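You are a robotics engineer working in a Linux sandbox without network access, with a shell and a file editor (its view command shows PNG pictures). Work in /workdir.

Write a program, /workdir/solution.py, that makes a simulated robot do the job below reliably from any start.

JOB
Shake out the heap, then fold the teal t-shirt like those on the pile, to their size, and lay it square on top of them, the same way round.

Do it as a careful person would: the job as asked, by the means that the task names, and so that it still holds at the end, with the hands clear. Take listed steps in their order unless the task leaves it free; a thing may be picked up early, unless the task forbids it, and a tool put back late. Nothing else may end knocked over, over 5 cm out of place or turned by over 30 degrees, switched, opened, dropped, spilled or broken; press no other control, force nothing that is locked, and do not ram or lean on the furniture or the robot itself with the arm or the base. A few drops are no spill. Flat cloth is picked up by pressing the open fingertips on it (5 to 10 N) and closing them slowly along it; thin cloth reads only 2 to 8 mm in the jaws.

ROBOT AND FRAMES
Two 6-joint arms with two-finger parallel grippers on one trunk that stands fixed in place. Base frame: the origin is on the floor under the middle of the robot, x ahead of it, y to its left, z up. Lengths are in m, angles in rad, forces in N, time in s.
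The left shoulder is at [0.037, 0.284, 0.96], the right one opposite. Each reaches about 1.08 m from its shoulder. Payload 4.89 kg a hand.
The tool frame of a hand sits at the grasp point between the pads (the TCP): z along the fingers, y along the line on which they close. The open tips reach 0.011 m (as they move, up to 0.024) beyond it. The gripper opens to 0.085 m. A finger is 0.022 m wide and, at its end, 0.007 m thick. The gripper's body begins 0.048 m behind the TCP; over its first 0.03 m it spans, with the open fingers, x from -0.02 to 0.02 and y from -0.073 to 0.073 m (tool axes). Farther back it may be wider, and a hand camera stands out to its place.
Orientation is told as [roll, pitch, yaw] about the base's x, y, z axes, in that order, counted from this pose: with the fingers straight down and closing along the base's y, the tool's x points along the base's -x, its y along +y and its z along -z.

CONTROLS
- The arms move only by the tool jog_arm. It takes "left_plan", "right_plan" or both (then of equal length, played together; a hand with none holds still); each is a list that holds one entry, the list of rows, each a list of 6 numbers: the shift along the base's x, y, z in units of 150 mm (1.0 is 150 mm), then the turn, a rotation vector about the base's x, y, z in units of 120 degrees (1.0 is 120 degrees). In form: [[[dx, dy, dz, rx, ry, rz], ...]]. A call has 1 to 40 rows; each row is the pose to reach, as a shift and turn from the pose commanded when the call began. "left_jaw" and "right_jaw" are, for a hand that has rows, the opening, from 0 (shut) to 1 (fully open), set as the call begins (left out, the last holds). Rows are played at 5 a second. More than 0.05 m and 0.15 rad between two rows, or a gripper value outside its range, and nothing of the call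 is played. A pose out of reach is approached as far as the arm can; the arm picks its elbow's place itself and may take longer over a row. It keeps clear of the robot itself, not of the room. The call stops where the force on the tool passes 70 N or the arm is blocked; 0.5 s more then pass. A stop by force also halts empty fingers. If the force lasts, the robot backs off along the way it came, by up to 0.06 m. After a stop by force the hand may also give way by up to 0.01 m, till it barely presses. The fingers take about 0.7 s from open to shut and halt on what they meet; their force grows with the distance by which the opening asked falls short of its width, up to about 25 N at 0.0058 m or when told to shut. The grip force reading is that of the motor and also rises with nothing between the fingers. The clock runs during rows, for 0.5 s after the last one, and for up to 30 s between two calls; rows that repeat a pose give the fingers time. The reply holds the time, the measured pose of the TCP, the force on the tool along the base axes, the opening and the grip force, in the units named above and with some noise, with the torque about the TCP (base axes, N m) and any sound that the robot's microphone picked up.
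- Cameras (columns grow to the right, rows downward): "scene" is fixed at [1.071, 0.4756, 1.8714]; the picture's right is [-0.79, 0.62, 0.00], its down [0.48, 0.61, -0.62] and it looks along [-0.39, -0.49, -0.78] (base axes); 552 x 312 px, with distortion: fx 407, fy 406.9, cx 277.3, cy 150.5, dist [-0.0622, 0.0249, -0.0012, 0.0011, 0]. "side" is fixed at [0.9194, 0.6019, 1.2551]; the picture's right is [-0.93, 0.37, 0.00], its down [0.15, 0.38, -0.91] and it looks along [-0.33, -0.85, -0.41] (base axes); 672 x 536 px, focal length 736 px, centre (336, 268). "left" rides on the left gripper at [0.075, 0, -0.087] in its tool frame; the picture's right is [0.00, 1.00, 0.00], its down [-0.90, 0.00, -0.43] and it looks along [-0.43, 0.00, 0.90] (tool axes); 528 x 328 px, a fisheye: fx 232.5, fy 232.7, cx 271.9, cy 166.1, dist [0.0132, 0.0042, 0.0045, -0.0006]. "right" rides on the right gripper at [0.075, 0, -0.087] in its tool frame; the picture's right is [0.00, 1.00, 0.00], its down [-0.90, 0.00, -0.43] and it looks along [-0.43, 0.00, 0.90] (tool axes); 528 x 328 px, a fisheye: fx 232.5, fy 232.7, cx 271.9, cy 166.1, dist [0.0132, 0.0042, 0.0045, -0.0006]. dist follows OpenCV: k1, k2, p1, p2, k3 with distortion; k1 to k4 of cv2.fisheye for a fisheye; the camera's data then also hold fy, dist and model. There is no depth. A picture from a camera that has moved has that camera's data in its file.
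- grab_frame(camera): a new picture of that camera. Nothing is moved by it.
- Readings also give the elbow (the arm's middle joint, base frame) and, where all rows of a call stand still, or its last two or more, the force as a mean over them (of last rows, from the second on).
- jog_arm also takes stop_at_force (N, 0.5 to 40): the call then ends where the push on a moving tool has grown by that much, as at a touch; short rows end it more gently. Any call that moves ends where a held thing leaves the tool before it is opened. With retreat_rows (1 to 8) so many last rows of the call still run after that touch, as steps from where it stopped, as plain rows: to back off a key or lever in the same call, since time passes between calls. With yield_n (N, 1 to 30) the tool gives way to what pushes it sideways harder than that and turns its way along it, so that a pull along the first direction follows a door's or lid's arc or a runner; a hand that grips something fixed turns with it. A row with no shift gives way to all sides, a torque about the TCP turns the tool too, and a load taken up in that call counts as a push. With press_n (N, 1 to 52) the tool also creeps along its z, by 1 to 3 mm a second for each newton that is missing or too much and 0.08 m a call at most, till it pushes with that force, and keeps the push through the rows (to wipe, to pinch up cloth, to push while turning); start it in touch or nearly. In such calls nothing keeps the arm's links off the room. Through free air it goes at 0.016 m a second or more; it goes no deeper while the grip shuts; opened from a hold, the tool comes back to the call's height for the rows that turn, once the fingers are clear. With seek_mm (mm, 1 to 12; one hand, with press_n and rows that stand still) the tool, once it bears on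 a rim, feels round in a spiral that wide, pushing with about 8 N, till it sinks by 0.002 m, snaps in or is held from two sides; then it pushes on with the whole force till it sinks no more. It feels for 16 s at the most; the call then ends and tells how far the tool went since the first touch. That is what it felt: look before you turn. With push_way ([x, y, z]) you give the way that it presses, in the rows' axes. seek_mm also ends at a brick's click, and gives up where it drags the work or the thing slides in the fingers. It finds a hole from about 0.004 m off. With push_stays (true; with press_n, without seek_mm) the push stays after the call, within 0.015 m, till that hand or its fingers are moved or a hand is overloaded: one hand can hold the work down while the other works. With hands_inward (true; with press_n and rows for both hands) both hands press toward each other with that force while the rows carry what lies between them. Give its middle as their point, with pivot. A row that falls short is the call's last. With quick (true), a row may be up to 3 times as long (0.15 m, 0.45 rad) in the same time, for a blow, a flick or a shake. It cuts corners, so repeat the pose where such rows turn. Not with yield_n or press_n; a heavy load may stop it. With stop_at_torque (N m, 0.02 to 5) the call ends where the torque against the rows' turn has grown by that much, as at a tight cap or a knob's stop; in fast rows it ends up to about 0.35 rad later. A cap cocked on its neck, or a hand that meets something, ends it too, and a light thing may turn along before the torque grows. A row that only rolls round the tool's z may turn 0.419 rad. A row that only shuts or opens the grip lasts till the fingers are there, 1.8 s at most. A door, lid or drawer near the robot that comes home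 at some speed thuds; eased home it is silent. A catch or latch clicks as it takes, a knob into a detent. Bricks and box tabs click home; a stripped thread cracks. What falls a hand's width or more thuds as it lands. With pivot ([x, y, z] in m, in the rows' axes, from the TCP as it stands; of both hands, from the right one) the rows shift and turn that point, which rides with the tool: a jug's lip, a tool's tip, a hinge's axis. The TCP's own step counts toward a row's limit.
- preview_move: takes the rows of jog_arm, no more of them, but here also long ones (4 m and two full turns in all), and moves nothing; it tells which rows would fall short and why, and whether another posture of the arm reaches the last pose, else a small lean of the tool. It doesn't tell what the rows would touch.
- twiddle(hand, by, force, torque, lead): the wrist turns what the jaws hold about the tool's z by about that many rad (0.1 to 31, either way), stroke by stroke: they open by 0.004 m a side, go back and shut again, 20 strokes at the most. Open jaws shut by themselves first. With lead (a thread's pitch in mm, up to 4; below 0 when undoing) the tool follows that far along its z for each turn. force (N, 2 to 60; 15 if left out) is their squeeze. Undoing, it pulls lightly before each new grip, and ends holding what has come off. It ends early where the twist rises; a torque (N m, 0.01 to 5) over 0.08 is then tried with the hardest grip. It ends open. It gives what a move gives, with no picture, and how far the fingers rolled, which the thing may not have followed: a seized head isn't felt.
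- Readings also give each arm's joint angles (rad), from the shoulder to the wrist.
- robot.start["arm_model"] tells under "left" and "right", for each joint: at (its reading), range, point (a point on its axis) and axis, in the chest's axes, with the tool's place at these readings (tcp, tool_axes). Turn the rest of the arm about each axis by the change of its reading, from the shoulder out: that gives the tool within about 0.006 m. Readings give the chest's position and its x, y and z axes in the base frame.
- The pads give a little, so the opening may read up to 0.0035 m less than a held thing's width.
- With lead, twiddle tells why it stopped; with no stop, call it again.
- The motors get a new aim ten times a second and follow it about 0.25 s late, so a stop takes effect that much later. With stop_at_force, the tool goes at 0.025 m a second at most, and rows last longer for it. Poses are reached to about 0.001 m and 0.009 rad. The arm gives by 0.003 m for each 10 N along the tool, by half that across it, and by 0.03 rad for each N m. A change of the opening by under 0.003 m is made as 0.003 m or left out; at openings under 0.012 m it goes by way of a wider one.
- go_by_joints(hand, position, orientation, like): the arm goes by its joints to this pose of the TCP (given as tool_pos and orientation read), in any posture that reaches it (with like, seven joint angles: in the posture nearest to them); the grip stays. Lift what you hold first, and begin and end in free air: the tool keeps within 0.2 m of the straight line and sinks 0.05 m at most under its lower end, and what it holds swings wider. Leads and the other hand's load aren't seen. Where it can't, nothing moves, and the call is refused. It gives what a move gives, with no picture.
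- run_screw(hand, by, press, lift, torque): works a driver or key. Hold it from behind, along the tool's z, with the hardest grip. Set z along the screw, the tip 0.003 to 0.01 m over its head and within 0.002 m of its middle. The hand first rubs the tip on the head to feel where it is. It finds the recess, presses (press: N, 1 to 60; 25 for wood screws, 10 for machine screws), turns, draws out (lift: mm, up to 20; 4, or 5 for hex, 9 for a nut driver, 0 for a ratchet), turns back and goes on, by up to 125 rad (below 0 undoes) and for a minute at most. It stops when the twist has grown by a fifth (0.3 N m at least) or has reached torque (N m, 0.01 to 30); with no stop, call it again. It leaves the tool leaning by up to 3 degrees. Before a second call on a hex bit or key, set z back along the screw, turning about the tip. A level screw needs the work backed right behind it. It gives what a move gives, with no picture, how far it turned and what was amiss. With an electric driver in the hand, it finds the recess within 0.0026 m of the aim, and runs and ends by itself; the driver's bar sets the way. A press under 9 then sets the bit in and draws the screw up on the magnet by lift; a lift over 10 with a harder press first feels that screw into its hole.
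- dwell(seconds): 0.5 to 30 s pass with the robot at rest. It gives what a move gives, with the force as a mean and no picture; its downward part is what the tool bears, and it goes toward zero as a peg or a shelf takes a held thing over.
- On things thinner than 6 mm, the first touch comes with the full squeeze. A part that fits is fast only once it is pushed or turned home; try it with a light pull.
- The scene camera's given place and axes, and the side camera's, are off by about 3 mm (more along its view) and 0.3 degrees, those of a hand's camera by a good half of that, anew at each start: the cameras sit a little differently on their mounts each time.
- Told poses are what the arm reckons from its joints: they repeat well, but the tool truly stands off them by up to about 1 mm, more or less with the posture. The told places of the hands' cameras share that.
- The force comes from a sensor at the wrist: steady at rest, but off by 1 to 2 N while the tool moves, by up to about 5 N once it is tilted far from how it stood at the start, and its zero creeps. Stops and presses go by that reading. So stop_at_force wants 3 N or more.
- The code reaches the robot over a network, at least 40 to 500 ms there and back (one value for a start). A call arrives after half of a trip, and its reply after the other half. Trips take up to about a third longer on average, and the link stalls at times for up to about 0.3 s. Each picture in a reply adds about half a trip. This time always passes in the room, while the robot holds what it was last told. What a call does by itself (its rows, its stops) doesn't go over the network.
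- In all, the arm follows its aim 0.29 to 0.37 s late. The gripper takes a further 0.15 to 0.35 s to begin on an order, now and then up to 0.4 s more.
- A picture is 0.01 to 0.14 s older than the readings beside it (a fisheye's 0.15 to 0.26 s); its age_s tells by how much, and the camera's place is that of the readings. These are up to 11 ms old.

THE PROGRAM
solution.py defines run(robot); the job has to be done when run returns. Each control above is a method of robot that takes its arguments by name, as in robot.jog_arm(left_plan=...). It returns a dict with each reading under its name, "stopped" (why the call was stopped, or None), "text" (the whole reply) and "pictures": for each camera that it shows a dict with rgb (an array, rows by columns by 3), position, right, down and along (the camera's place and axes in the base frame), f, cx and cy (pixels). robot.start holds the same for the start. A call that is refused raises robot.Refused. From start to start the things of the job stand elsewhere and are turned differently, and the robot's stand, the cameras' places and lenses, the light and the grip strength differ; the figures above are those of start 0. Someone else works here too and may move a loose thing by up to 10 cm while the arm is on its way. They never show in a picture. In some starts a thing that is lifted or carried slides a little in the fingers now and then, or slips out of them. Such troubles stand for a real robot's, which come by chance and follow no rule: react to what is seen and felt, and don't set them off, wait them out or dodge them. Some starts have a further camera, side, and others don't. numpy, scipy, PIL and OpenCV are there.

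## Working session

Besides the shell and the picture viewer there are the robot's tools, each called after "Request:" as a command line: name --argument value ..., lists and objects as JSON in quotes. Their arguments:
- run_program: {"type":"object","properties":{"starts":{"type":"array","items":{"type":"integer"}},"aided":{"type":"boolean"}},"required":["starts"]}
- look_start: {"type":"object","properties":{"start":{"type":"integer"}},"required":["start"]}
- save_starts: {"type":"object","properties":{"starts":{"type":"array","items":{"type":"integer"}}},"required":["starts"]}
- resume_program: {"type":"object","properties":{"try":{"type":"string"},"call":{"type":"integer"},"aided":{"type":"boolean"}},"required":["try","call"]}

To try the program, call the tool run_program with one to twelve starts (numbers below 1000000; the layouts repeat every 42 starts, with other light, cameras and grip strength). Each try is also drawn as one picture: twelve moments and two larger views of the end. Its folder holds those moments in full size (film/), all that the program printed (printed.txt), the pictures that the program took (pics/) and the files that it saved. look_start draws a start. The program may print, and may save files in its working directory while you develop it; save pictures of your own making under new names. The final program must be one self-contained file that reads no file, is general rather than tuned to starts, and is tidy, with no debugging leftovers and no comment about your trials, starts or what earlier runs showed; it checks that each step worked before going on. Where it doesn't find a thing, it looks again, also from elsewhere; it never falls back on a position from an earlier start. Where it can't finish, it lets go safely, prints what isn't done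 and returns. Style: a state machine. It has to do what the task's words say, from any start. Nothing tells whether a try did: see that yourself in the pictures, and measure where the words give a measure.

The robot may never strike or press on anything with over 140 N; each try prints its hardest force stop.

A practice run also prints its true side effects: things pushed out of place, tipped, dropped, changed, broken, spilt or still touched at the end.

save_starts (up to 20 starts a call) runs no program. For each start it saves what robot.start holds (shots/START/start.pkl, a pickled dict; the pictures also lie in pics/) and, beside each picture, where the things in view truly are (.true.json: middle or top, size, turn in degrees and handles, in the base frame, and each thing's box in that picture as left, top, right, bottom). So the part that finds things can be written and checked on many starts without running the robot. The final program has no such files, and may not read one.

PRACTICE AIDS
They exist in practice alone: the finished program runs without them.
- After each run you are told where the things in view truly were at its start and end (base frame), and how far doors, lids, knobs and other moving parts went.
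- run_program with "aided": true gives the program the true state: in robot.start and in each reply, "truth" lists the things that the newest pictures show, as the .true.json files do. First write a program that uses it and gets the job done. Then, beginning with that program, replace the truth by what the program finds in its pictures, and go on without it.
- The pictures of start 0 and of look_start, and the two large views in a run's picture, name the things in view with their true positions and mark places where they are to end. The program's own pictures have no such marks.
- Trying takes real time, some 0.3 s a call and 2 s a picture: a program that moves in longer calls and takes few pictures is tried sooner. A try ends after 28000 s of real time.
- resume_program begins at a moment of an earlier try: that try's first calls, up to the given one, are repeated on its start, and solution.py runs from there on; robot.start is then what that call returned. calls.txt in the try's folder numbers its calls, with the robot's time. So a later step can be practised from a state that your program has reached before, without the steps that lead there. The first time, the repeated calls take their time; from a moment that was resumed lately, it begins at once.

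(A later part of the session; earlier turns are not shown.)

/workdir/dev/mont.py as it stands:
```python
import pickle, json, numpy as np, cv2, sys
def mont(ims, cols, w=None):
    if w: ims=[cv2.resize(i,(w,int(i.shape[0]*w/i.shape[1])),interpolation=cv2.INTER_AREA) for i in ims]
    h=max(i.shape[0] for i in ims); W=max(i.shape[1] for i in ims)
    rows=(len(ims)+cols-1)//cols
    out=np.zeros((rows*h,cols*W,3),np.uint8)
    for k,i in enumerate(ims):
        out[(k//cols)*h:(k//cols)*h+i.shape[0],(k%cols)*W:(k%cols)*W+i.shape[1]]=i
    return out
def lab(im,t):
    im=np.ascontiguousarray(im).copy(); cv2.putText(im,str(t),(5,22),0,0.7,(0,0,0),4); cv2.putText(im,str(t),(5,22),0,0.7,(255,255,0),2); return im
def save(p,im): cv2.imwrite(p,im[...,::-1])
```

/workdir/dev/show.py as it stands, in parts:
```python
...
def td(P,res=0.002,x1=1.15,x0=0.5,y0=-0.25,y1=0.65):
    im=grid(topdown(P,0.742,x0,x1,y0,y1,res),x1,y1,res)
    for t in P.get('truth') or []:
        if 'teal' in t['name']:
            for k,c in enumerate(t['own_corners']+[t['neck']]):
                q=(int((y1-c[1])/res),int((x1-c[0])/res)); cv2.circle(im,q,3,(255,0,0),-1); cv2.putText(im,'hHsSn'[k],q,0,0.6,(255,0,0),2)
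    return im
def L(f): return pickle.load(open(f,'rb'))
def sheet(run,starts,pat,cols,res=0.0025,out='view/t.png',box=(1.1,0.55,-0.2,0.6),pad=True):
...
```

```bash
cd /workdir; cut -c1-260 runs/007_start3/log.txt | tail -48; ls runs/007_start3
```

```text
  #48 t=107.9 real=1667 n=12 l:[0.871 0.32  0.753] w=4.3 F=[0.5, -1.1, 2.8] r:[0.793 0.02  0.752] w=2.8 F=[0.5, 0.7, 0.5]  
  snap 11 side folded [[0.721, 0.372, 0.742], [0.871, 0.322, 0.773], [0.79, 0.024, 0.759], [0.598, 0.05, 0.748]] [0.838, -0.052, 0.742] 0.68 0.782
  #50 t=109.5 real=1690 n=1 left_jaw right_jaw l:[0.87  0.32  0.752] w=35.3 F=[-0.1, -0.2, 0.9] r:[0.792 0.02  0.752] w=34.7 F=[-0.2, 0.2, -0.2]  
  #51 t=113.3 real=1708 n=16 l:[0.72  0.271 1.196] w=35.7 F=[0.0, -0.1, 0.0] r:[ 0.7   -0.019  1.196] w=34.7 F=[0.7, -0.2, 0.0]  
  #52 t=115.0 real=1710 n=1 left_jaw right_jaw l:[0.719 0.271 1.197] w=85.3 F=[-0.3, -0.7, -0.4] r:[ 0.699 -0.02   1.197] w=85.3 F=[0.4, 0.5, -0.3]  
  snap 12 left fold1 [[0.721, 0.372, 0.742], [0.856, 0.317, 0.761], [0.781, 0.027, 0.754], [0.598, 0.05, 0.748]] [0.839, -0.052, 0.742] 0.69 0.783
  snap 13 right fold1 [[0.721, 0.372, 0.742], [0.856, 0.317, 0.761], [0.781, 0.027, 0.754], [0.598, 0.05, 0.748]] [0.839, -0.052, 0.742] 0.69 0.783
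second [-0.115 -0.993] [-0.993  0.115]
  #55 t=118.4 real=1720 n=13 right_jaw left_jaw r:[0.603 0.049 0.743] w=47.1 F=[0.1, 0.9, 0.3] l:[0.726 0.37  0.744] w=47.1 F=[-0.8, -0.7, 0.7]  
  #56 t=119.7 real=1735 n=3 press_n r:[0.603 0.049 0.739] w=47.7 F=[-0.9, -0.4, 4.1] l:[0.726 0.37  0.74 ] w=47.1 F=[-0.7, -0.6, 4.3]  
  #57 t=121.5 real=1762 n=1 press_n right_jaw left_jaw r:[0.604 0.05  0.742] w=2.8 F=[1.1, 1.5, 5.8] l:[0.727 0.37  0.742] w=2.5 F=[0.4, -1.5, 6.2]  
  #58 t=125.7 real=1818 n=18 l:[0.7   0.32  0.756] w=2.5 F=[-0.5, -0.3, 0.2] r:[0.779 0.02  0.756] w=2.8 F=[0.0, 0.4, 1.0]  
  #59 t=127.4 real=1837 n=1 left_jaw right_jaw l:[0.701 0.32  0.756] w=35.3 F=[-0.4, -0.1, 0.0] r:[0.779 0.02  0.756] w=34.7 F=[0.2, 0.2, 1.0]  
  #60 t=131.0 real=1856 n=13 l:[0.718 0.27  1.197] w=35.3 F=[0.1, -0.1, -0.4] r:[ 0.699 -0.02   1.196] w=34.7 F=[0.1, -0.2, 0.0]  
  #61 t=132.6 real=1859 n=1 left_jaw right_jaw l:[0.719 0.27  1.197] w=85.3 F=[0.1, -0.1, -0.2] r:[ 0.699 -0.02   1.196] w=85.3 F=[0.2, -0.3, 0.0]  
  snap 14 left fold2 [[0.702, 0.324, 0.754], [0.728, 0.303, 0.762], [0.687, 0.006, 0.753], [0.787, 0.028, 0.77]] [0.745, -0.068, 0.742] 0.44 0.785
  snap 15 right fold2 [[0.702, 0.324, 0.754], [0.728, 0.303, 0.762], [0.687, 0.006, 0.753], [0.787, 0.028, 0.77]] [0.745, -0.068, 0.742] 0.44 0.785
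strip -0.07199999999999979 0.32400000000000057 0.6500000000000001 0.8160000000000003
  #64 t=136.2 real=1872 n=13 left_jaw right_jaw l:[0.807 0.316 0.749] w=50.5 F=[0.2, -0.2, 0.0] r:[0.657 0.316 0.749] w=49.9 F=[1.2, -0.1, -0.7]  
  #65 t=137.5 real=1886 n=3 press_n l:[0.807 0.316 0.742] w=50.5 F=[-0.4, -0.3, 0.4] r:[0.661 0.316 0.743] w=49.9 F=[0.0, 1.0, 1.6]  
  #66 t=143.1 real=1960 n=1 press_n left_jaw right_jaw l:[0.807 0.316 0.74 ] w=0.0 F=[-1.7, 0.2, 6.7] r:[0.661 0.316 0.745] w=4.0 F=[0.1, -0.5, 6.8]  
  #67 t=146.6 real=2018 n=14 l:[ 0.808 -0.027  0.763] w=0.0 F=[-1.1, -0.1, 0.3] r:[ 0.658 -0.027  0.763] w=3.7 F=[1.3, 0.2, -0.7]  
  #68 t=148.0 real=2046 n=1 left_jaw right_jaw l:[ 0.808 -0.027  0.763] w=34.7 F=[-0.1, -0.4, 0.2] r:[ 0.657 -0.026  0.763] w=34.4 F=[1.6, 0.3, -1.1]  
  #69 t=151.3 real=2069 n=13 l:[0.72  0.271 1.197] w=34.7 F=[-0.1, -0.4, -0.1] r:[ 0.699 -0.02   1.196] w=34.7 F=[0.4, 0.0, 0.2]  
  #70 t=153.1 real=2073 n=1 left_jaw right_jaw l:[0.72  0.27  1.197] w=84.9 F=[-0.6, -0.8, 0.2] r:[ 0.699 -0.02   1.197] w=84.9 F=[0.2, 0.9, -1.2]  
  snap 16 left half [[0.683, -0.003, 0.792], [0.609, 0.132, 0.746], [0.681, -0.002, 0.749], [0.784, 0.031, 0.767]] [0.749, -0.068, 0.742] 0.29 0.796
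  snap 17 right half [[0.683, -0.003, 0.792], [0.609, 0.132, 0.746], [0.681, -0.002, 0.749], [0.784, 0.031, 0.767]] [0.749, -0.068, 0.742] 0.29 0.796
packet -0.0799999999999998 0.16800000000000043 0.6120000000000001 0.7960000000000003
  #73 t=156.1 real=2090 n=11 right_jaw r:[0.704 0.153 0.745] w=60.5 F=[-1.2, 0.6, 6.3] l:[0.6   0.42  1.098] w=84.9 F=[0.2, -0.3, -0.1]  
  #74 t=157.4 real=2113 n=3 press_n r:[0.704 0.152 0.746] w=60.8 F=[-0.3, 0.0, 5.9]  
  #75 t=160.0 real=2163 n=1 press_n right_jaw r:[0.704 0.152 0.75 ] w=5.9 F=[0.3, -1.1, 6.2]  
rho 0.0
  #76 t=164.8 real=2241 n=20 r:[ 1.004 -0.249  1.049] w=5.3 F=[0.9, 0.5, -3.0]  
  snap 18 side over [[0.988, -0.186, 0.817], [0.978, -0.19, 0.964], [1.007, -0.294, 0.842], [1.106, -0.176, 0.746]] [0.975, -0.314, 0.783] 0.16 1.072
  snap 19 scene over [[0.981, -0.179, 0.821], [0.981, -0.188, 0.965], [1.005, -0.288, 0.842], [1.106, -0.176, 0.745]] [0.975, -0.314, 0.783] 0.16 1.072
rho 0.05
rho 0.05
rho 0.1
rho 0.1
  #79 t=169.1 real=2296 n=17 r:[ 0.801 -0.318  0.798] w=5.3 F=[2.2, 0.0, -0.9]  
  snap 20 side laid [[0.986, -0.194, 0.8], [0.838, -0.241, 0.792], [0.988, -0.304, 0.805], [1.094, -0.196, 0.745]] [0.97, -0.314, 0.783] 0.29 0.839
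  snap 21 scene laid [[0.986, -0.194, 0.8], [0.838, -0.241, 0.792], [0.988, -0.304, 0.805], [1.094, -0.196, 0.745]] [0.97, -0.314, 0.783] 0.29 0.839
  #82 t=170.5 real=2314 n=1 right_jaw r:[ 0.801 -0.318  0.798] w=25.1 F=[1.6, -0.4, -1.7]  
  #83 t=175.0 real=2327 n=15 r:[ 0.771 -0.287  1.097] w=25.1 F=[0.1, 0.0, -0.3]  
  #84 t=176.6 real=2328 n=1 right_jaw r:[ 0.771 -0.287  1.097] w=85.3 F=[0.3, -0.3, -0.3]  
  snap 22 right end [[0.99, -0.195, 0.795], [0.834, -0.237, 0.793], [0.991, -0.304, 0.803], [1.094, -0.196, 0.746]] [0.97, -0.314, 0.783] 0.3 0.841
  snap 23 side end [[0.99, -0.195, 0.795], [0.834, -0.237, 0.793], [0.991, -0.304, 0.803], [1.094, -0.196, 0.746]] [0.97, -0.314, 0.783] 0.3 0.841
done 2329.7286415100098
calls.txt
film
film.png
log.txt
pics
printed.txt
snap_001_left_heap.pkl
snap_002_right_heap.pkl
snap_003_right_line.pkl
snap_004_right_line.pkl
snap_005_right_line.pkl
snap_006_scene_hang.pkl
snap_007_left_diag.pkl
snap_008_right_diag.pkl
snap_009_scene_hang.pkl
snap_010_side_dragged.pkl
snap_011_side_folded.pkl
snap_012_left_fold1.pkl
snap_013_right_fold1.pkl
snap_014_left_fold2.pkl
snap_015_right_fold2.pkl
snap_016_left_half.pkl
snap_017_right_half.pkl
snap_018_side_over.pkl
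snap_019_scene_over.pkl
snap_020_side_laid.pkl
snap_021_scene_laid.pkl
snap_022_right_end.pkl
snap_023_side_end.pkl
solution.py
```

```bash
cd /workdir; python3 -c "
exec(open('dev/show.py').read())
sheet('007',[3],'(left_fold|right_half|left_half|right_end)',3,res=0.0015,box=(1.1,0.55,-0.45,0.45),pad=False)
"
```

```text
(no output)
```

View /workdir/view/t.png

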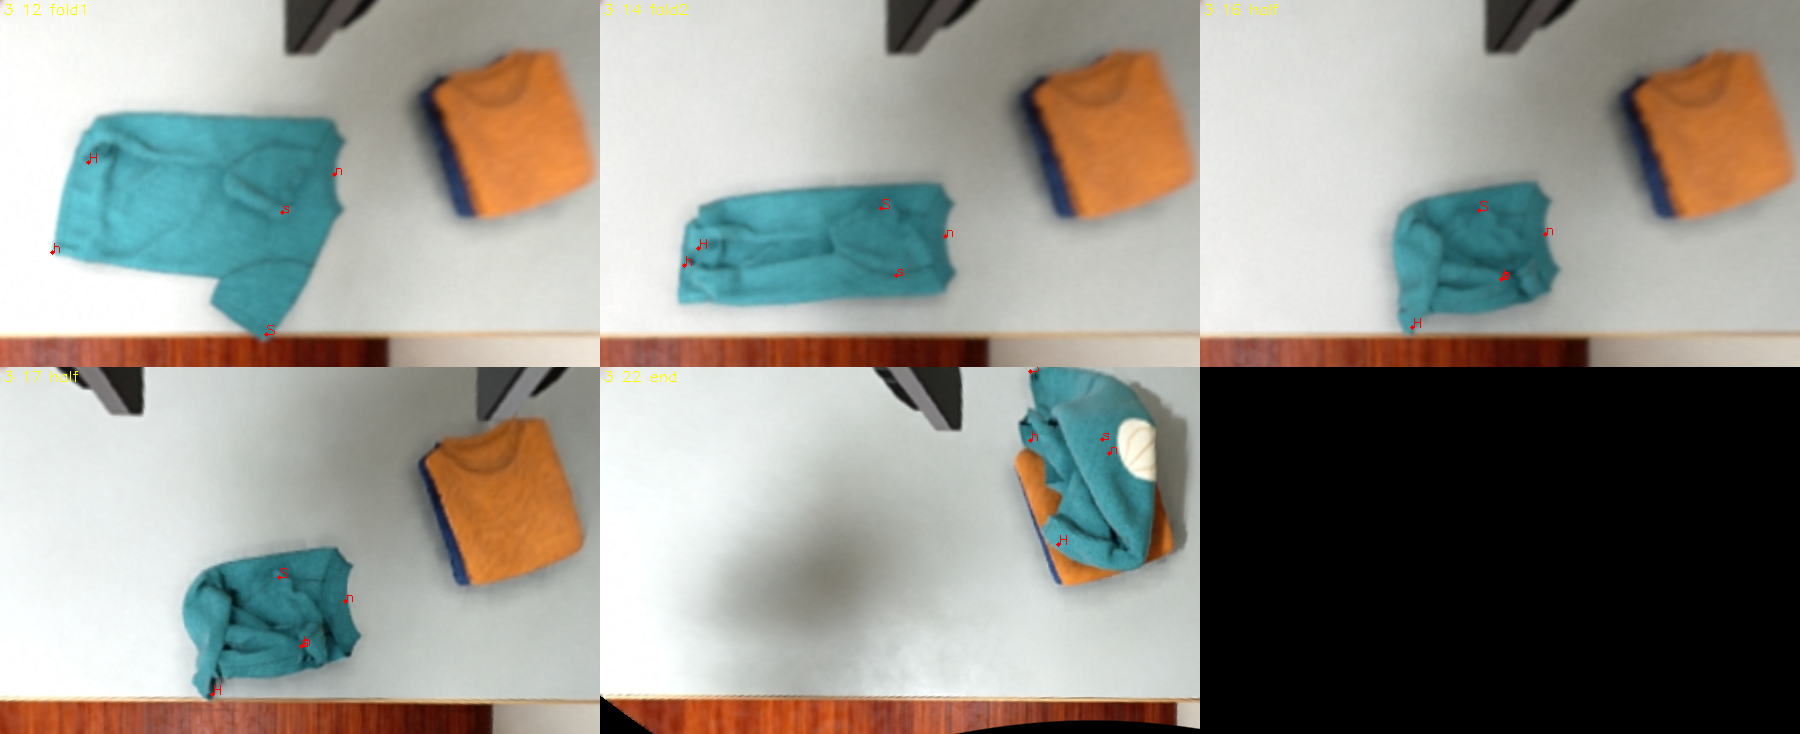

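```bash
cd /workdir; grep -h -E "snap.*(dragged|fold1|fold2)" runs/007_start{1,3,7,8,11}/log.txt | grep -v " right " | cut -c1-190; python3 -c "
exec(open('dev/show.py').read())
import glob
ims=[]
for f in ['runs/007_start7/snap_017*','runs/007_start11/snap_017*','runs/007_start3/snap_012*','runs/007_start1/snap_010*','runs/007_start8/*left_fold1*','runs/007_start8/*left_fold2*']:
    P=L(sorted(glob.glob(f))[-1]); ims.append(td(P,0.001,1.0,0.56,-0.15,0.45))
save('view/t.png',mont(ims,3))
"
```

```text
  snap 8 side dragged [[0.972, -0.082, 0.77], [0.769, -0.126, 0.742], [0.616, 0.197, 0.747], [1.033, 0.221, 0.801]] [0.851, 0.299, 0.742] 0.87 0.82
  snap 10 left fold1 [[0.869, -0.093, 0.752], [0.769, -0.126, 0.742], [0.615, 0.197, 0.747], [0.792, 0.21, 0.745]] [0.844, 0.303, 0.742] 0.69 0.779
  snap 13 side dragged [[0.749, -0.073, 0.742], [0.959, -0.08, 0.77], [1.03, 0.224, 0.806], [0.64, 0.221, 0.746]] [0.895, 0.298, 0.742] 0.8 0.829
  snap 15 left fold1 [[0.749, -0.073, 0.742], [0.863, -0.081, 0.754], [0.777, 0.222, 0.752], [0.64, 0.221, 0.746]] [0.893, 0.3, 0.742] 0.62 0.777
  snap 18 side dragged [[0.967, -0.081, 0.764], [0.822, -0.131, 0.742], [0.629, 0.138, 0.746], [1.034, 0.223, 0.809]] [0.857, 0.269, 0.742] 0.79 0.824
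  snap 20 left fold1 [[0.856, -0.075, 0.757], [0.823, -0.13, 0.742], [0.629, 0.138, 0.746], [0.784, 0.225, 0.754]] [0.85, 0.273, 0.742] 0.6 0.78
  snap 22 left fold2 [[0.708, -0.034, 0.76], [0.622, -0.058, 0.746], [0.77, 0.216, 0.775], [0.692, 0.258, 0.75]] [0.759, 0.276, 0.742] 0.33 0.787
  snap 10 side dragged [[0.721, 0.372, 0.742], [0.977, 0.322, 0.788], [1.035, 0.022, 0.811], [0.598, 0.05, 0.748]] [0.841, -0.05, 0.742] 0.88 0.823
  snap 12 left fold1 [[0.721, 0.372, 0.742], [0.856, 0.317, 0.761], [0.781, 0.027, 0.754], [0.598, 0.05, 0.748]] [0.839, -0.052, 0.742] 0.69 0.783
  snap 14 left fold2 [[0.702, 0.324, 0.754], [0.728, 0.303, 0.762], [0.687, 0.006, 0.753], [0.787, 0.028, 0.77]] [0.745, -0.068, 0.742] 0.44 0.785
  snap 10 side dragged [[0.97, -0.082, 0.757], [0.831, -0.115, 0.766], [0.669, 0.119, 0.75], [1.029, 0.222, 0.814]] [0.882, 0.256, 0.742] 0.71 0.83
  snap 12 left fold1 [[0.865, -0.084, 0.749], [0.831, -0.122, 0.768], [0.668, 0.119, 0.749], [0.777, 0.222, 0.756]] [0.876, 0.257, 0.743] 0.52 0.778
  snap 15 side dragged [[0.71, -0.103, 0.743], [0.957, -0.084, 0.787], [1.032, 0.222, 0.812], [0.629, 0.243, 0.748]] [0.885, 0.309, 0.742] 0.89 0.827
  snap 17 left fold1 [[0.708, -0.102, 0.743], [0.846, -0.095, 0.759], [0.779, 0.227, 0.751], [0.629, 0.243, 0.748]] [0.884, 0.31, 0.742] 0.69 0.767
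  snap 10 side dragged [[0.703, 0.353, 0.753], [0.977, 0.314, 0.773], [1.033, 0.015, 0.816], [0.603, 0.016, 0.746]] [0.856, -0.062, 0.745] 0.9 0.818
  snap 12 left fold1 [[0.7, 0.353, 0.753], [0.872, 0.314, 0.753], [0.783, 0.026, 0.76], [0.603, 0.016, 0.746]] [0.855, -0.063, 0.744] 0.73 0.768
  snap 14 left fold2 [[0.709, 0.321, 0.769], [0.749, 0.309, 0.752], [0.687, 0.023, 0.759], [0.778, 0.02, 0.761]] [0.752, -0.067, 0.742] 0.48 0.777
  snap 10 side dragged [[0.978, -0.081, 0.769], [0.831, -0.115, 0.749], [0.624, 0.026, 0.741], [1.037, 0.218, 0.816]] [0.806, 0.211, 0.742] 0.63 0.818
  snap 12 left fold1 [[0.871, -0.08, 0.756], [0.831, -0.115, 0.749], [0.624, 0.026, 0.741], [0.789, 0.214, 0.758]] [0.791, 0.216, 0.742] 0.5 0.79
  snap 15 side dragged [[0.676, -0.125, 0.742], [0.977, -0.083, 0.772], [1.042, 0.224, 0.806], [0.582, 0.223, 0.739]] [0.839, 0.296, 0.742] 0.94 0.816
  snap 17 left fold1 [[0.676, -0.125, 0.742], [0.869, -0.09, 0.749], [0.793, 0.221, 0.751], [0.582, 0.223, 0.739]] [0.836, 0.298, 0.742] 0.76 0.773
```

View /workdir/view/t.png

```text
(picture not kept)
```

```bash
cd /workdir; python3 -c "
exec(open('dev/show.py').read())
import glob
ims=[]
for f in ['runs/007_start11/snap_018*','runs/007_start7/snap_018*']:
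    P=L(sorted(glob.glob(f))[-1]); ims.append(td(P,0.0006,1.0,0.56,-0.16,0.36))
save('view/t.png',mont(ims,2))
print(P['truth'])
"
```

```text
[{'name': 'teal t-shirt', 'centre': [0.826, 0.119, 0.745], 'corners': [[0.708, -0.102, 0.743], [0.924, -0.107, 0.745], [0.937, 0.323, 0.745], [0.629, 0.243, 0.748]], 'top_z': 0.767, 'own_corners': [[0.708, -0.102, 0.743], [0.846, -0.095, 0.759], [0.779, 0.227, 0.751], [0.629, 0.243, 0.748]], 'lies_open': 0.69, 'neck': [0.884, 0.31, 0.742]}]
```

View /workdir/view/t.png

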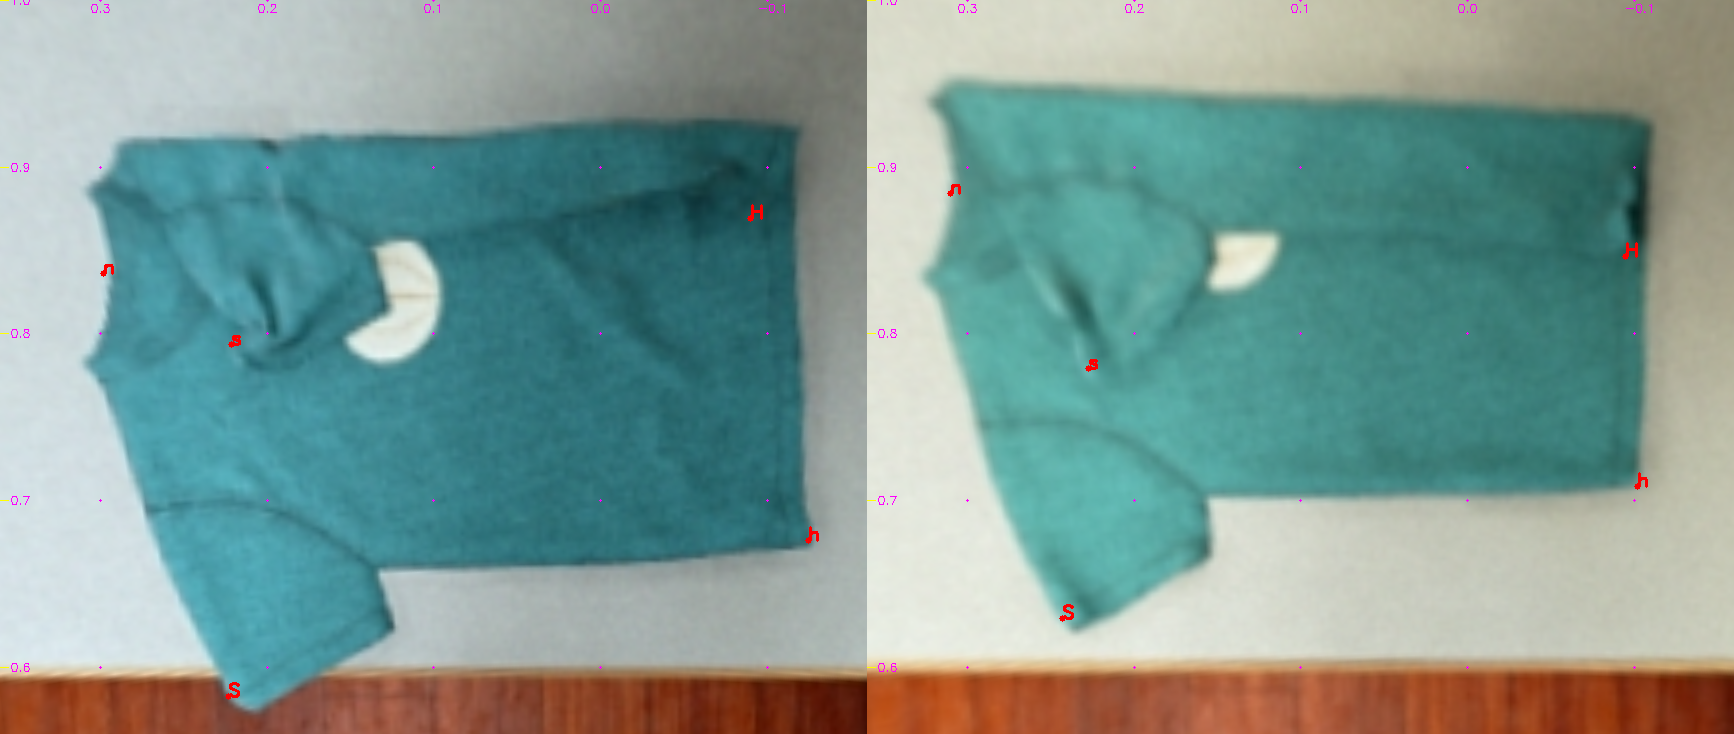

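```bash
cd /workdir; ls runs/005_start*/ | grep snap | tr '\n' ' '; python3 -c "
exec(open('dev/show.py').read())
sheet('007',range(12),'left_(diag|fold1)',5,res=0.002,box=(1.08,0.55,-0.2,0.5),pad=False)
"
```

```text
snap_001_side_pinch.pkl snap_002_left_pinch.pkl snap_003_side_up.pkl snap_004_scene_wide.pkl snap_005_scene_shaken.pkl snap_006_left_laid.pkl snap_007_right_laid.pkl snap_001_right_up.pkl snap_002_right_shaken.pkl snap_003_right_line.pkl snap_004_scene_shaken.pkl snap_005_left_laid.pkl snap_006_right_laid.pkl snap_001_side_pinch.pkl snap_002_left_pinch.pkl snap_003_side_up.pkl snap_004_scene_wide.pkl snap_005_scene_shaken.pkl snap_006_left_laid.pkl snap_007_right_laid.pkl 
```

View /workdir/view/t.png

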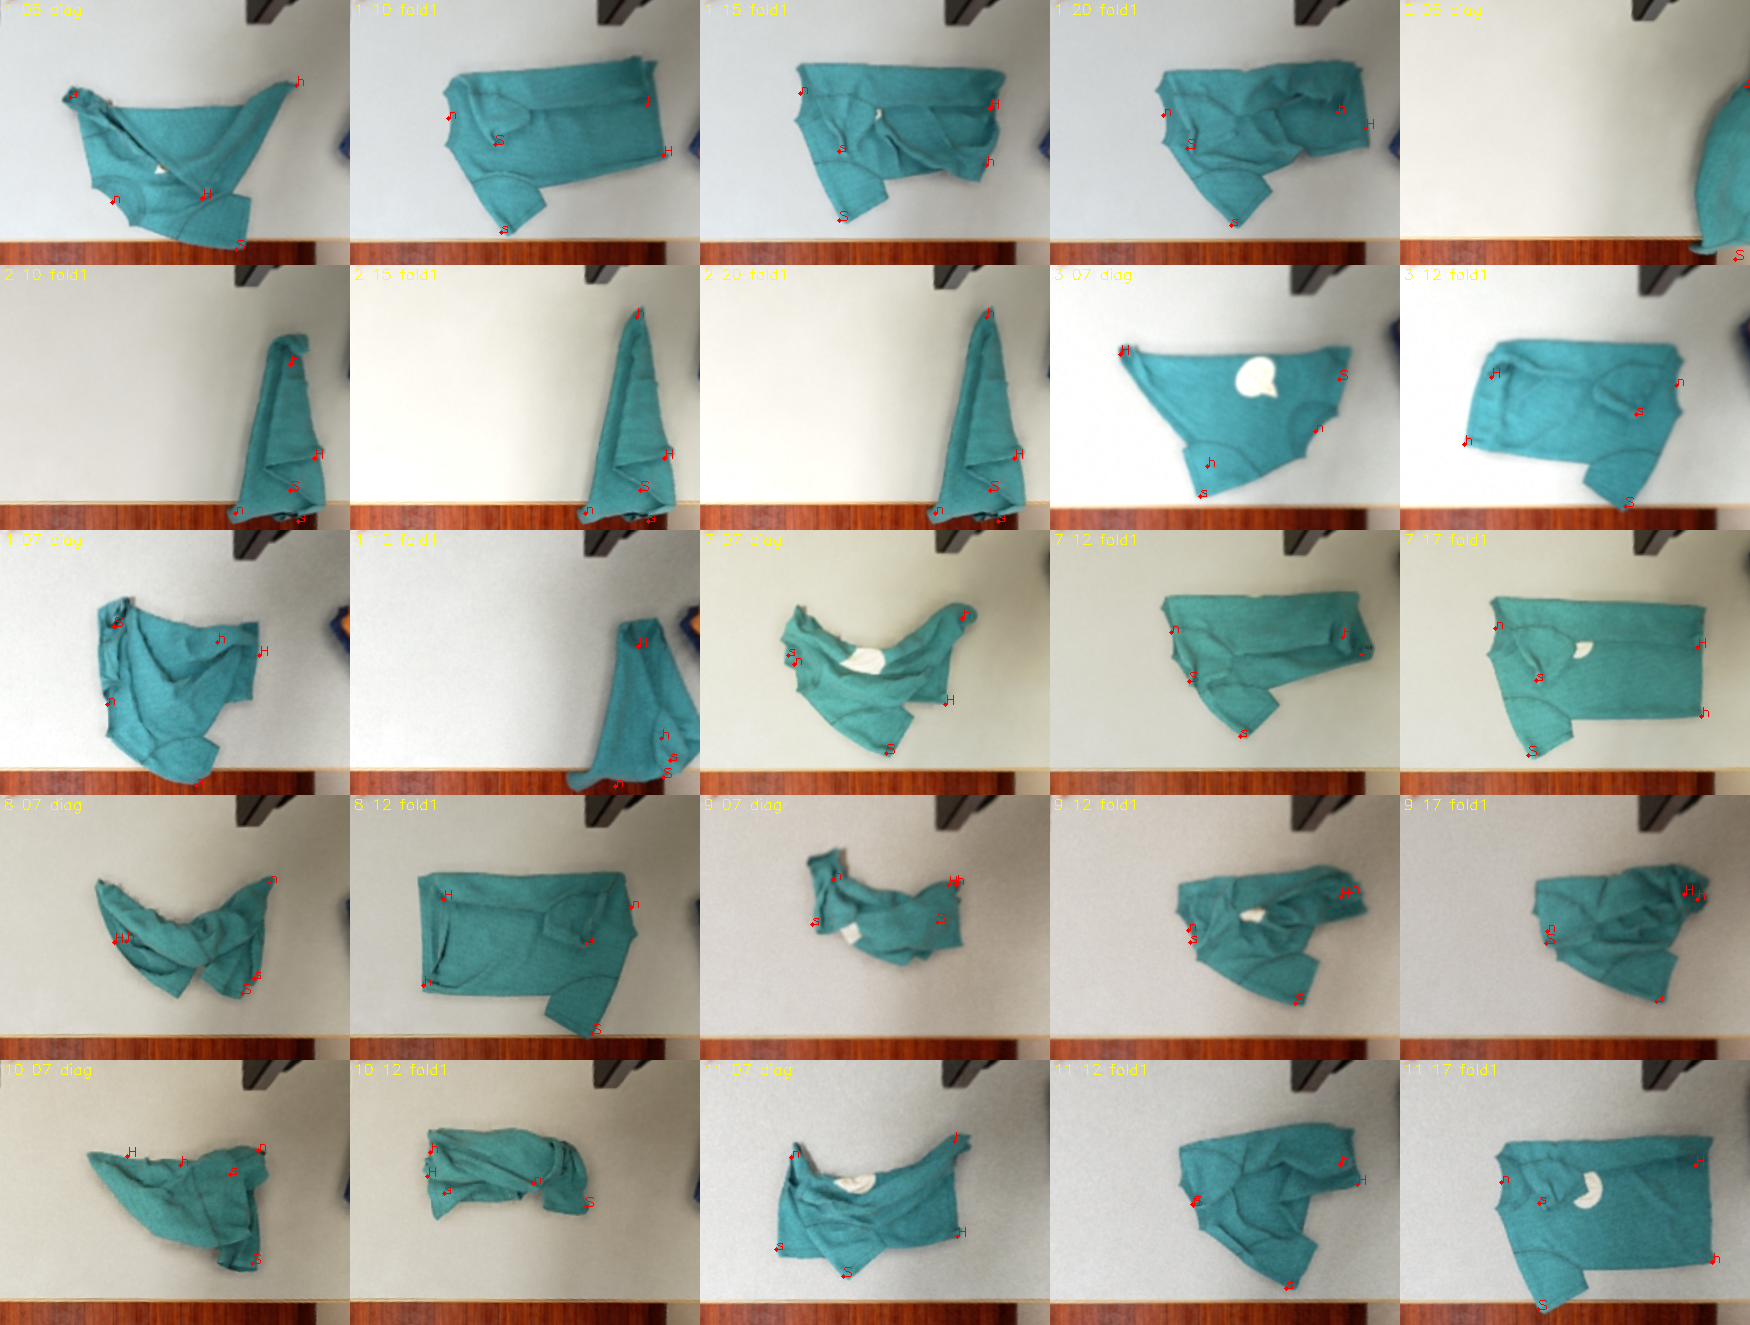

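```bash
cd /workdir; grep -h STOP runs/007_*/log.txt | sed 's/.*STOP//' | sort | uniq -c; grep -l "left the tool" runs/*/log.txt runs/*/printed.txt; python3 - <<'E'
exec(open('dev/show.py').read())
for i in range(12):
    ps=[]
    for f in sorted(glob.glob(f'runs/007_start{i}/snap_*')):
        for t in L(f)['truth'] or []:
            if 'orange' in t['name']: ps.append(tuple(t['centre'][:2])+(t['yaw'],))
    print(i,sorted(set(ps)))
sheet('007',[0,1,2,3,7,11],'right_line',6,res=0.0028,box=(1.05,0.5,-0.2,0.65),pad=False)
E
grep -h -A1 "press_n" runs/007_*/log.txt | grep "press_n.*jaw" | grep -o "w=[0-9.]*" | tr '\n' ' '
```

```text
      2  stopped in row 1 (left hand): the force on the tool changed by as much as was asked (hand 
      1  stopped in row 1 (left hand): the held thing left the tool; the commanded pose is now the 
      1  stopped in row 3 (right hand): the force on the tool changed by as much as was asked; the 
runs/007_start5/log.txt
runs/005_start0/printed.txt
0 [(0.897, -0.364, -96.0)]
1 [(0.819, -0.297, -119.0)]
2 [(0.905, -0.29, -99.0), (0.925, -0.307, -104.0)]
3 [(0.892, -0.287, -71.0)]
4 [(0.861, -0.288, -55.0)]
5 [(0.946, -0.296, -80.0)]
6 [(0.742, -0.305, -89.0)]
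7 [(0.977, -0.318, -67.0)]
8 [(0.795, -0.299, -77.0)]
9 [(0.98, -0.342, -99.0)]
10 [(0.874, -0.294, -104.0)]
11 [(0.948, -0.3, -87.0)]
w=7.6 w=0.0 w=0.0 w=4.4 w=4.0 w=2.0 w=3.2 w=2.7 w=3.6 w=2.4 w=3.6 w=2.7 w=2.7 w=6.4 w=9.5 w=4.5 w=4.8 w=5.9 w=2.8 w=4.0 w=3.5 w=2.9 w=6.1 w=5.6 w=6.7 w=3.2 w=2.4 w=1.7 w=4.1 w=0.0 w=2.4 w=0.0 w=0.0 w=0.0 w=0.0 w=3.7 w=6.8 w=4.3 w=4.3 w=4.7 w=3.1 w=2.8 w=2.5 w=0.0 w=4.0 w=5.9 w=7.2 w=3.2 w=4.3 w=2.3 w=0.0 w=2.3 w=8.1 w=0.0 w=0.0 w=6.7 w=0.0 w=0.0 w=6.8 w=4.6 w=4.2 w=4.6 w=3.0 w=7.2 w=2.7 w=2.3 w=3.6 w=5.3 w=2.5 w=4.8 w=1.7 w=5.3 w=2.0 w=2.5 w=6.7 w=4.3 w=6.0 w=5.3 w=3.1 w=4.8 w=2.9 w=4.3 
```

View /workdir/view/t.png

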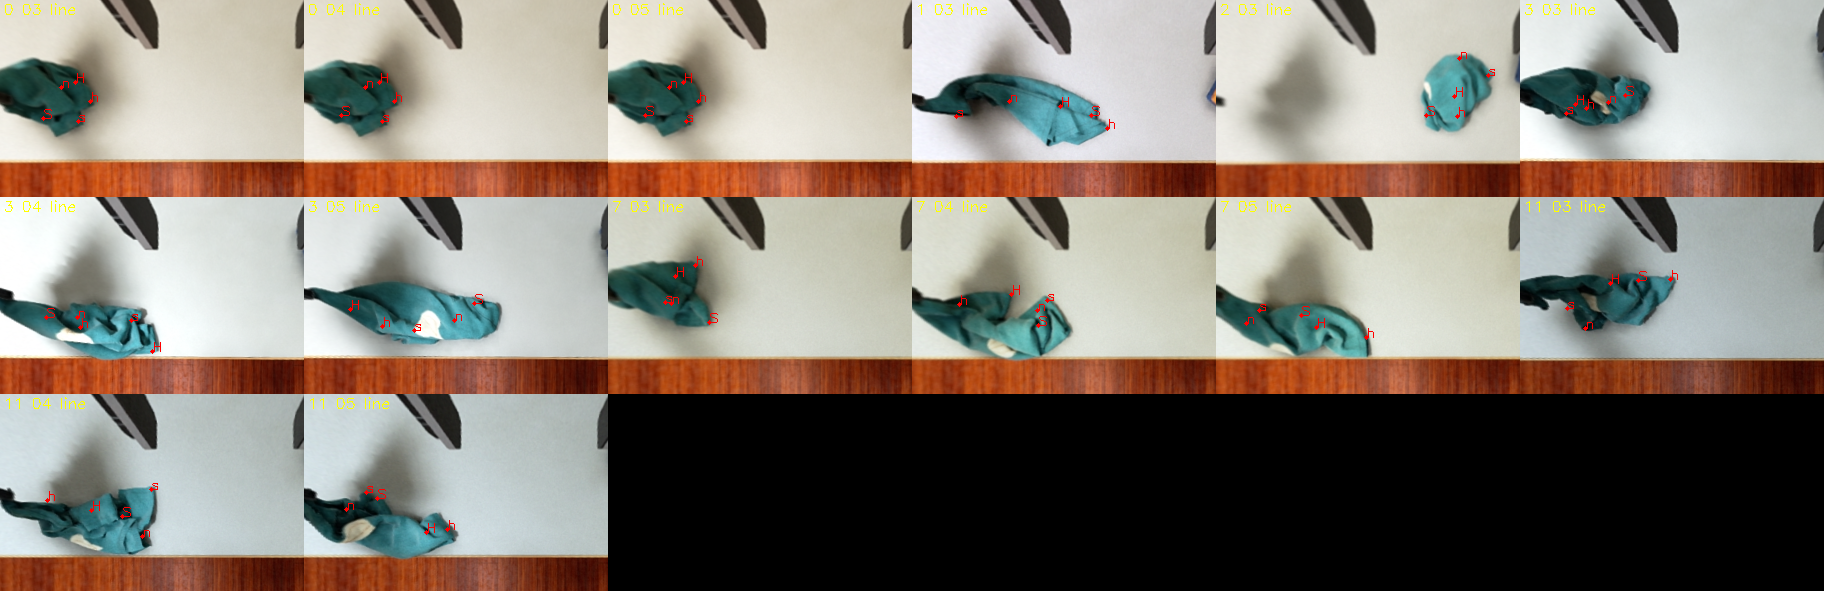

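```bash
cd /workdir; head -14 runs/007_start2/log.txt | cut -c1-210; echo; grep -B5 -A2 "left the tool" runs/007_start5/log.txt | cut -c1-230; grep -B3 -A2 "left the tool" runs/005_start0/printed.txt | cut -c1-250; echo; sed -n 1,26p runs/007_start1/log.txt | cut -c1-200
```

```text
{'first': 0.8, 'mode': 'E', 'w': 0.035, 'shake': 'z', 'foldlean': 0.0, 'half': 0.088, 'deep': 0.008}
  #1 t=1.9 real=2 n=6 l:[0.679 0.12  1.1  ] w=85.3 F=[0.5, 0.5, -0.6] r:[ 0.68 -0.28  1.1 ] w=85.3 F=[0.6, 0.3, -0.2]  
  snap 1 left heap [[0.725, -0.025, 0.742], [0.78, -0.019, 0.741], [0.832, -0.119, 0.741], [0.736, 0.058, 0.741]] [0.883, -0.044, 0.744] 0.2 0.838
  snap 2 right heap [[0.725, -0.025, 0.742], [0.78, -0.019, 0.741], [0.832, -0.119, 0.741], [0.736, 0.058, 0.741]] [0.883, -0.044, 0.744] 0.2 0.838
  #4 t=4.8 real=17 n=10 left_jaw l:[0.875 0.009 0.747] w=40.5 F=[0.0, 0.0, 0.1]  
  #5 t=6.1 real=51 n=3 press_n l:[0.875 0.009 0.742] w=40.8 F=[-0.9, 0.7, 5.1]  
  #6 t=11.8 real=158 n=1 press_n left_jaw l:[0.876 0.008 0.744] w=1.7 F=[0.2, -0.4, 5.8]  
  #7 t=15.9 real=187 n=13 l:[0.679 0.062 1.267] w=0.0 F=[-0.3, 0.0, -0.4] r:[ 0.66 -0.28  1.1 ] w=85.3 F=[0.4, 0.3, 0.0]  
  #8 t=18.3 real=191 n=8 quick l:[0.678 0.062 1.267] w=0.0 F=[-0.2, 0.0, 0.9]  
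  #9 t=21.9 real=196 n=15 right_jaw l:[0.739 0.521 0.827] w=0.0 F=[-0.2, 0.0, 1.0] r:[0.68  0.019 1.08 ] w=85.3 F=[-0.2, -0.4, 0.7]  
  snap 3 right line [[0.725, -0.025, 0.742], [0.78, -0.019, 0.741], [0.839, -0.114, 0.741], [0.728, 0.061, 0.741]] [0.887, -0.032, 0.742] 0.21 0.833
line [ 0.844 -0.121] [ 0.257 -0.967] 0.6552734703829037
  #11 t=26.8 real=222 n=16 right_jaw r:[ 0.841 -0.108  0.746] w=40.1 F=[0.4, 0.1, 0.0]  
  #12 t=28.0 real=240 n=3 press_n r:[ 0.841 -0.107  0.741] w=40.5 F=[0.5, -0.4, 3.5]  

  snap 4 right line [[0.761, 0.403, 0.742], [0.816, 0.428, 0.741], [0.723, 0.43, 0.741], [0.733, 0.547, 0.756]] [0.814, 0.466, 0.747] 0.18 0.838
line [0.833 0.647] [0.461 0.887] 0.18059469661217825
  #19 t=40.8 real=591 n=1 left_jaw l:[0.74  0.519 0.828] w=40.0 F=[-0.4, 0.4, -0.2]  
  #20 t=44.8 real=633 n=11 left_jaw l:[0.827 0.634 0.744] w=40.0 F=[0.3, 0.1, 0.0] r:[ 0.66 -0.28  1.1 ] w=85.3 F=[-0.4, 0.5, -0.2]  
  #21 t=46.2 real=636 n=3 press_n l:[0.827 0.634 0.739] w=40.0 F=[-1.8, -0.3, 4.3]  
  #22 t=48.1 real=640 n=1 press_n left_jaw l:[0.826 0.634 0.74 ] w=0.0 F=[0.0, 0.0, 1.4]  STOP stopped in row 1 (left hand): the held thing left the tool; the commanded pose is now the 
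  #23 t=52.7 real=649 n=19 l:[0.68  0.06  1.269] w=0.0 F=[-0.3, -0.2, 0.6] r:[ 0.66  -0.281  1.1  ] w=85.3 F=[0.0, 0.2, -0.3]  
  #24 t=55.3 real=653 n=8 quick l:[0.68 0.06 1.27] w=0.0 F=[-0.1, 0.2, 0.4]  
snap 3 side up ([[0.507, 0.11, 1.11], [0.537, 0.028, 1.116], [0.551, -0.031, 1.214], [0.548, 0.286, 1.213]], [0.567, 0.15, 1.073], 0.21, 1.252)
jog t=16.1 real=53.0 stop=None err={'left': 0.0065, 'right': 0.0066} ('left', [0.5476, 0.3247, 1.2471], 0.0079, [1.2, -21.8, 0.5]) ('right', [0.5482, -0.0846, 1.2467], 0.0065, [-1.0, 23.1, -0.6])
snap 4 scene wide ([[0.502, 0.246, 1.018], [0.505, 0.13, 1.024], [0.565, -0.059, 1.213], [0.548, 0.344, 1.2]], [0.57, 0.139, 1.12], 0.2, 1.243)
jog t=18.1 real=43.4 stop=stopped in row 3 (right hand): the held thing left the tool; the commanded pose is now the measured one err={'left': 0.0601, 'right': 0.0594} ('left', [0.5486, 0.331, 1.1873], 0.0059, [-0.2, 0.4, 0.0]) ('right', [0.5499, -0.
t: 18.1
left_tool_pos: [0.5486, 0.331, 1.1873]

{'first': 'truth', 'mode': 'S', 'w': 0.04, 'shake': 'x', 'foldlean': 0.0, 'half': 0.088, 'deep': 0.016}
  #1 t=1.9 real=2 n=6 l:[0.68  0.121 1.1  ] w=85.3 F=[-0.2, -0.6, -0.2] r:[ 0.68  -0.28   1.099] w=85.3 F=[-0.8, -0.1, -0.1]  
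  snap 1 left heap [[0.849, -0.035, 0.742], [0.794, -0.041, 0.741], [0.742, 0.059, 0.741], [0.838, -0.118, 0.741]] [0.691, -0.016, 0.744] 0.2 0.838
  snap 2 right heap [[0.849, -0.035, 0.742], [0.794, -0.041, 0.741], [0.742, 0.059, 0.741], [0.838, -0.118, 0.741]] [0.691, -0.016, 0.744] 0.2 0.838
  #4 t=5.2 real=16 n=11 left_jaw l:[0.747 0.046 0.746] w=40.0 F=[0.0, -0.4, 0.5]  
  #5 t=6.5 real=49 n=3 press_n l:[0.748 0.046 0.743] w=40.4 F=[-0.5, 0.2, 5.5]  
  #6 t=12.3 real=174 n=1 press_n left_jaw l:[0.747 0.045 0.745] w=4.4 F=[0.9, -0.6, 5.8]  
  #7 t=16.2 real=258 n=13 l:[0.68  0.061 1.266] w=2.0 F=[-0.1, 0.4, -1.3] r:[ 0.66 -0.28  1.1 ] w=85.3 F=[0.1, 0.2, -0.1]  
  #8 t=18.6 real=298 n=8 quick l:[0.68  0.061 1.265] w=2.0 F=[0.7, 0.3, -1.7]  
  #9 t=23.2 real=394 n=15 right_jaw l:[0.74  0.52  0.826] w=2.0 F=[0.2, -0.4, -0.3] r:[0.68 0.02 1.08] w=85.3 F=[-0.4, 0.3, -0.3]  
  snap 3 right line [[0.691, 0.103, 0.742], [0.752, 0.235, 0.772], [0.724, 0.525, 0.824], [0.728, 0.147, 0.741]] [0.767, 0.378, 0.741] 0.32 0.839
line [0.692 0.105] [-0.112 -0.994] 0.4268987731301177
  #11 t=26.7 real=467 n=13 right_jaw r:[0.693 0.119 0.746] w=40.0 F=[-0.3, 0.0, 0.6]  
  #12 t=28.1 real=492 n=3 press_n r:[0.693 0.12  0.74 ] w=40.0 F=[-0.1, -0.4, 1.9]  
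  #13 t=33.8 real=611 n=1 press_n right_jaw r:[0.694 0.12  0.741] w=4.0 F=[-1.2, -0.7, 6.1]  
  #14 t=37.8 real=697 n=11 l:[0.501 0.345 1.076] w=2.0 F=[0.1, -0.3, -0.4] r:[ 0.5   -0.063  1.077] w=4.0 F=[-0.4, -0.2, -0.5]  
  #15 t=40.2 real=739 n=1 stop_at_force l:[0.5   0.364 1.075] w=2.0 F=[0.3, -0.7, -0.4] r:[ 0.5   -0.084  1.078] w=4.0 F=[-0.6, 0.8, -0.2]  
  #16 t=42.7 real=801 n=8 quick l:[0.5   0.364 1.076] w=2.4 F=[-0.2, -0.4, -0.4] r:[ 0.5   -0.084  1.078] w=4.0 F=[-0.3, 0.5, -0.5]  
  snap 4 scene hang [[0.498, -0.1, 1.081], [0.429, 0.085, 0.877], [0.482, 0.366, 1.073], [0.585, 0.045, 0.779]] [0.559, 0.261, 0.857] 0.29 1.101
  #18 t=46.8 real=884 n=15 l:[0.9   0.354 0.752] w=2.4 F=[-0.1, 0.0, 0.0] r:[ 0.9   -0.074  0.753] w=4.0 F=[-0.5, 0.4, -0.2]  
  #19 t=48.3 real=907 n=1 left_jaw right_jaw l:[0.9   0.354 0.752] w=40.4 F=[0.4, -0.2, -0.4] r:[ 0.9   -0.074  0.754] w=40.0 F=[-0.7, 0.1, 0.2]  
  #20 t=51.8 real=934 n=13 l:[0.72  0.271 1.196] w=40.4 F=[-0.5, -0.2, -0.4] r:[ 0.7   -0.02   1.198] w=40.0 F=[-0.5, 0.2, 0.5]  
  #21 t=53.5 real=937 n=1 left_jaw right_jaw l:[0.72  0.271 1.196] w=85.3 F=[-0.3, 0.2, -0.6] r:[ 0.7   -0.02   1.198] w=85.3 F=[-0.6, 0.3, 0.1]  
  snap 5 left diag [[0.909, -0.092, 0.743], [0.684, 0.096, 0.757], [0.886, 0.359, 0.756], [0.581, 0.026, 0.739]] [0.675, 0.275, 0.742] 0.61 0.785
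  snap 6 right diag [[0.909, -0.092, 0.743], [0.684, 0.096, 0.757], [0.886, 0.359, 0.756], [0.581, 0.026, 0.739]] [0.675, 0.275, 0.742] 0.61 0.785
pair [(5.709153708223097, 1, 2, 1), (np.float64(0.618), 3, 0, 1), (3.629937186829585, 2, 1, 0), (np.float64(2.533548866514958), 0, 3, 0)] [-0.008000001311302185, 0.09099790622765284, 0.009416073770792
```

```bash
cd /workdir; python3 - <<'E'
exec(open('dev/show.py').read())
ims=[]
for f in ['runs/007_start3/snap_018_side_over.pkl','runs/007_start3/snap_020_side_laid.pkl']:
    ims.append(L(f)['rgb'])
for i in (0,1):
    P=L(f'runs/007_start{i}/snap_001_left_heap.pkl'); ims.append(cv2.resize(td(P,0.0006,0.95,0.63,-0.23,0.17),(672,536)))
save('view/t.png',mont(ims,2))
E
```

```text
(no output)
```

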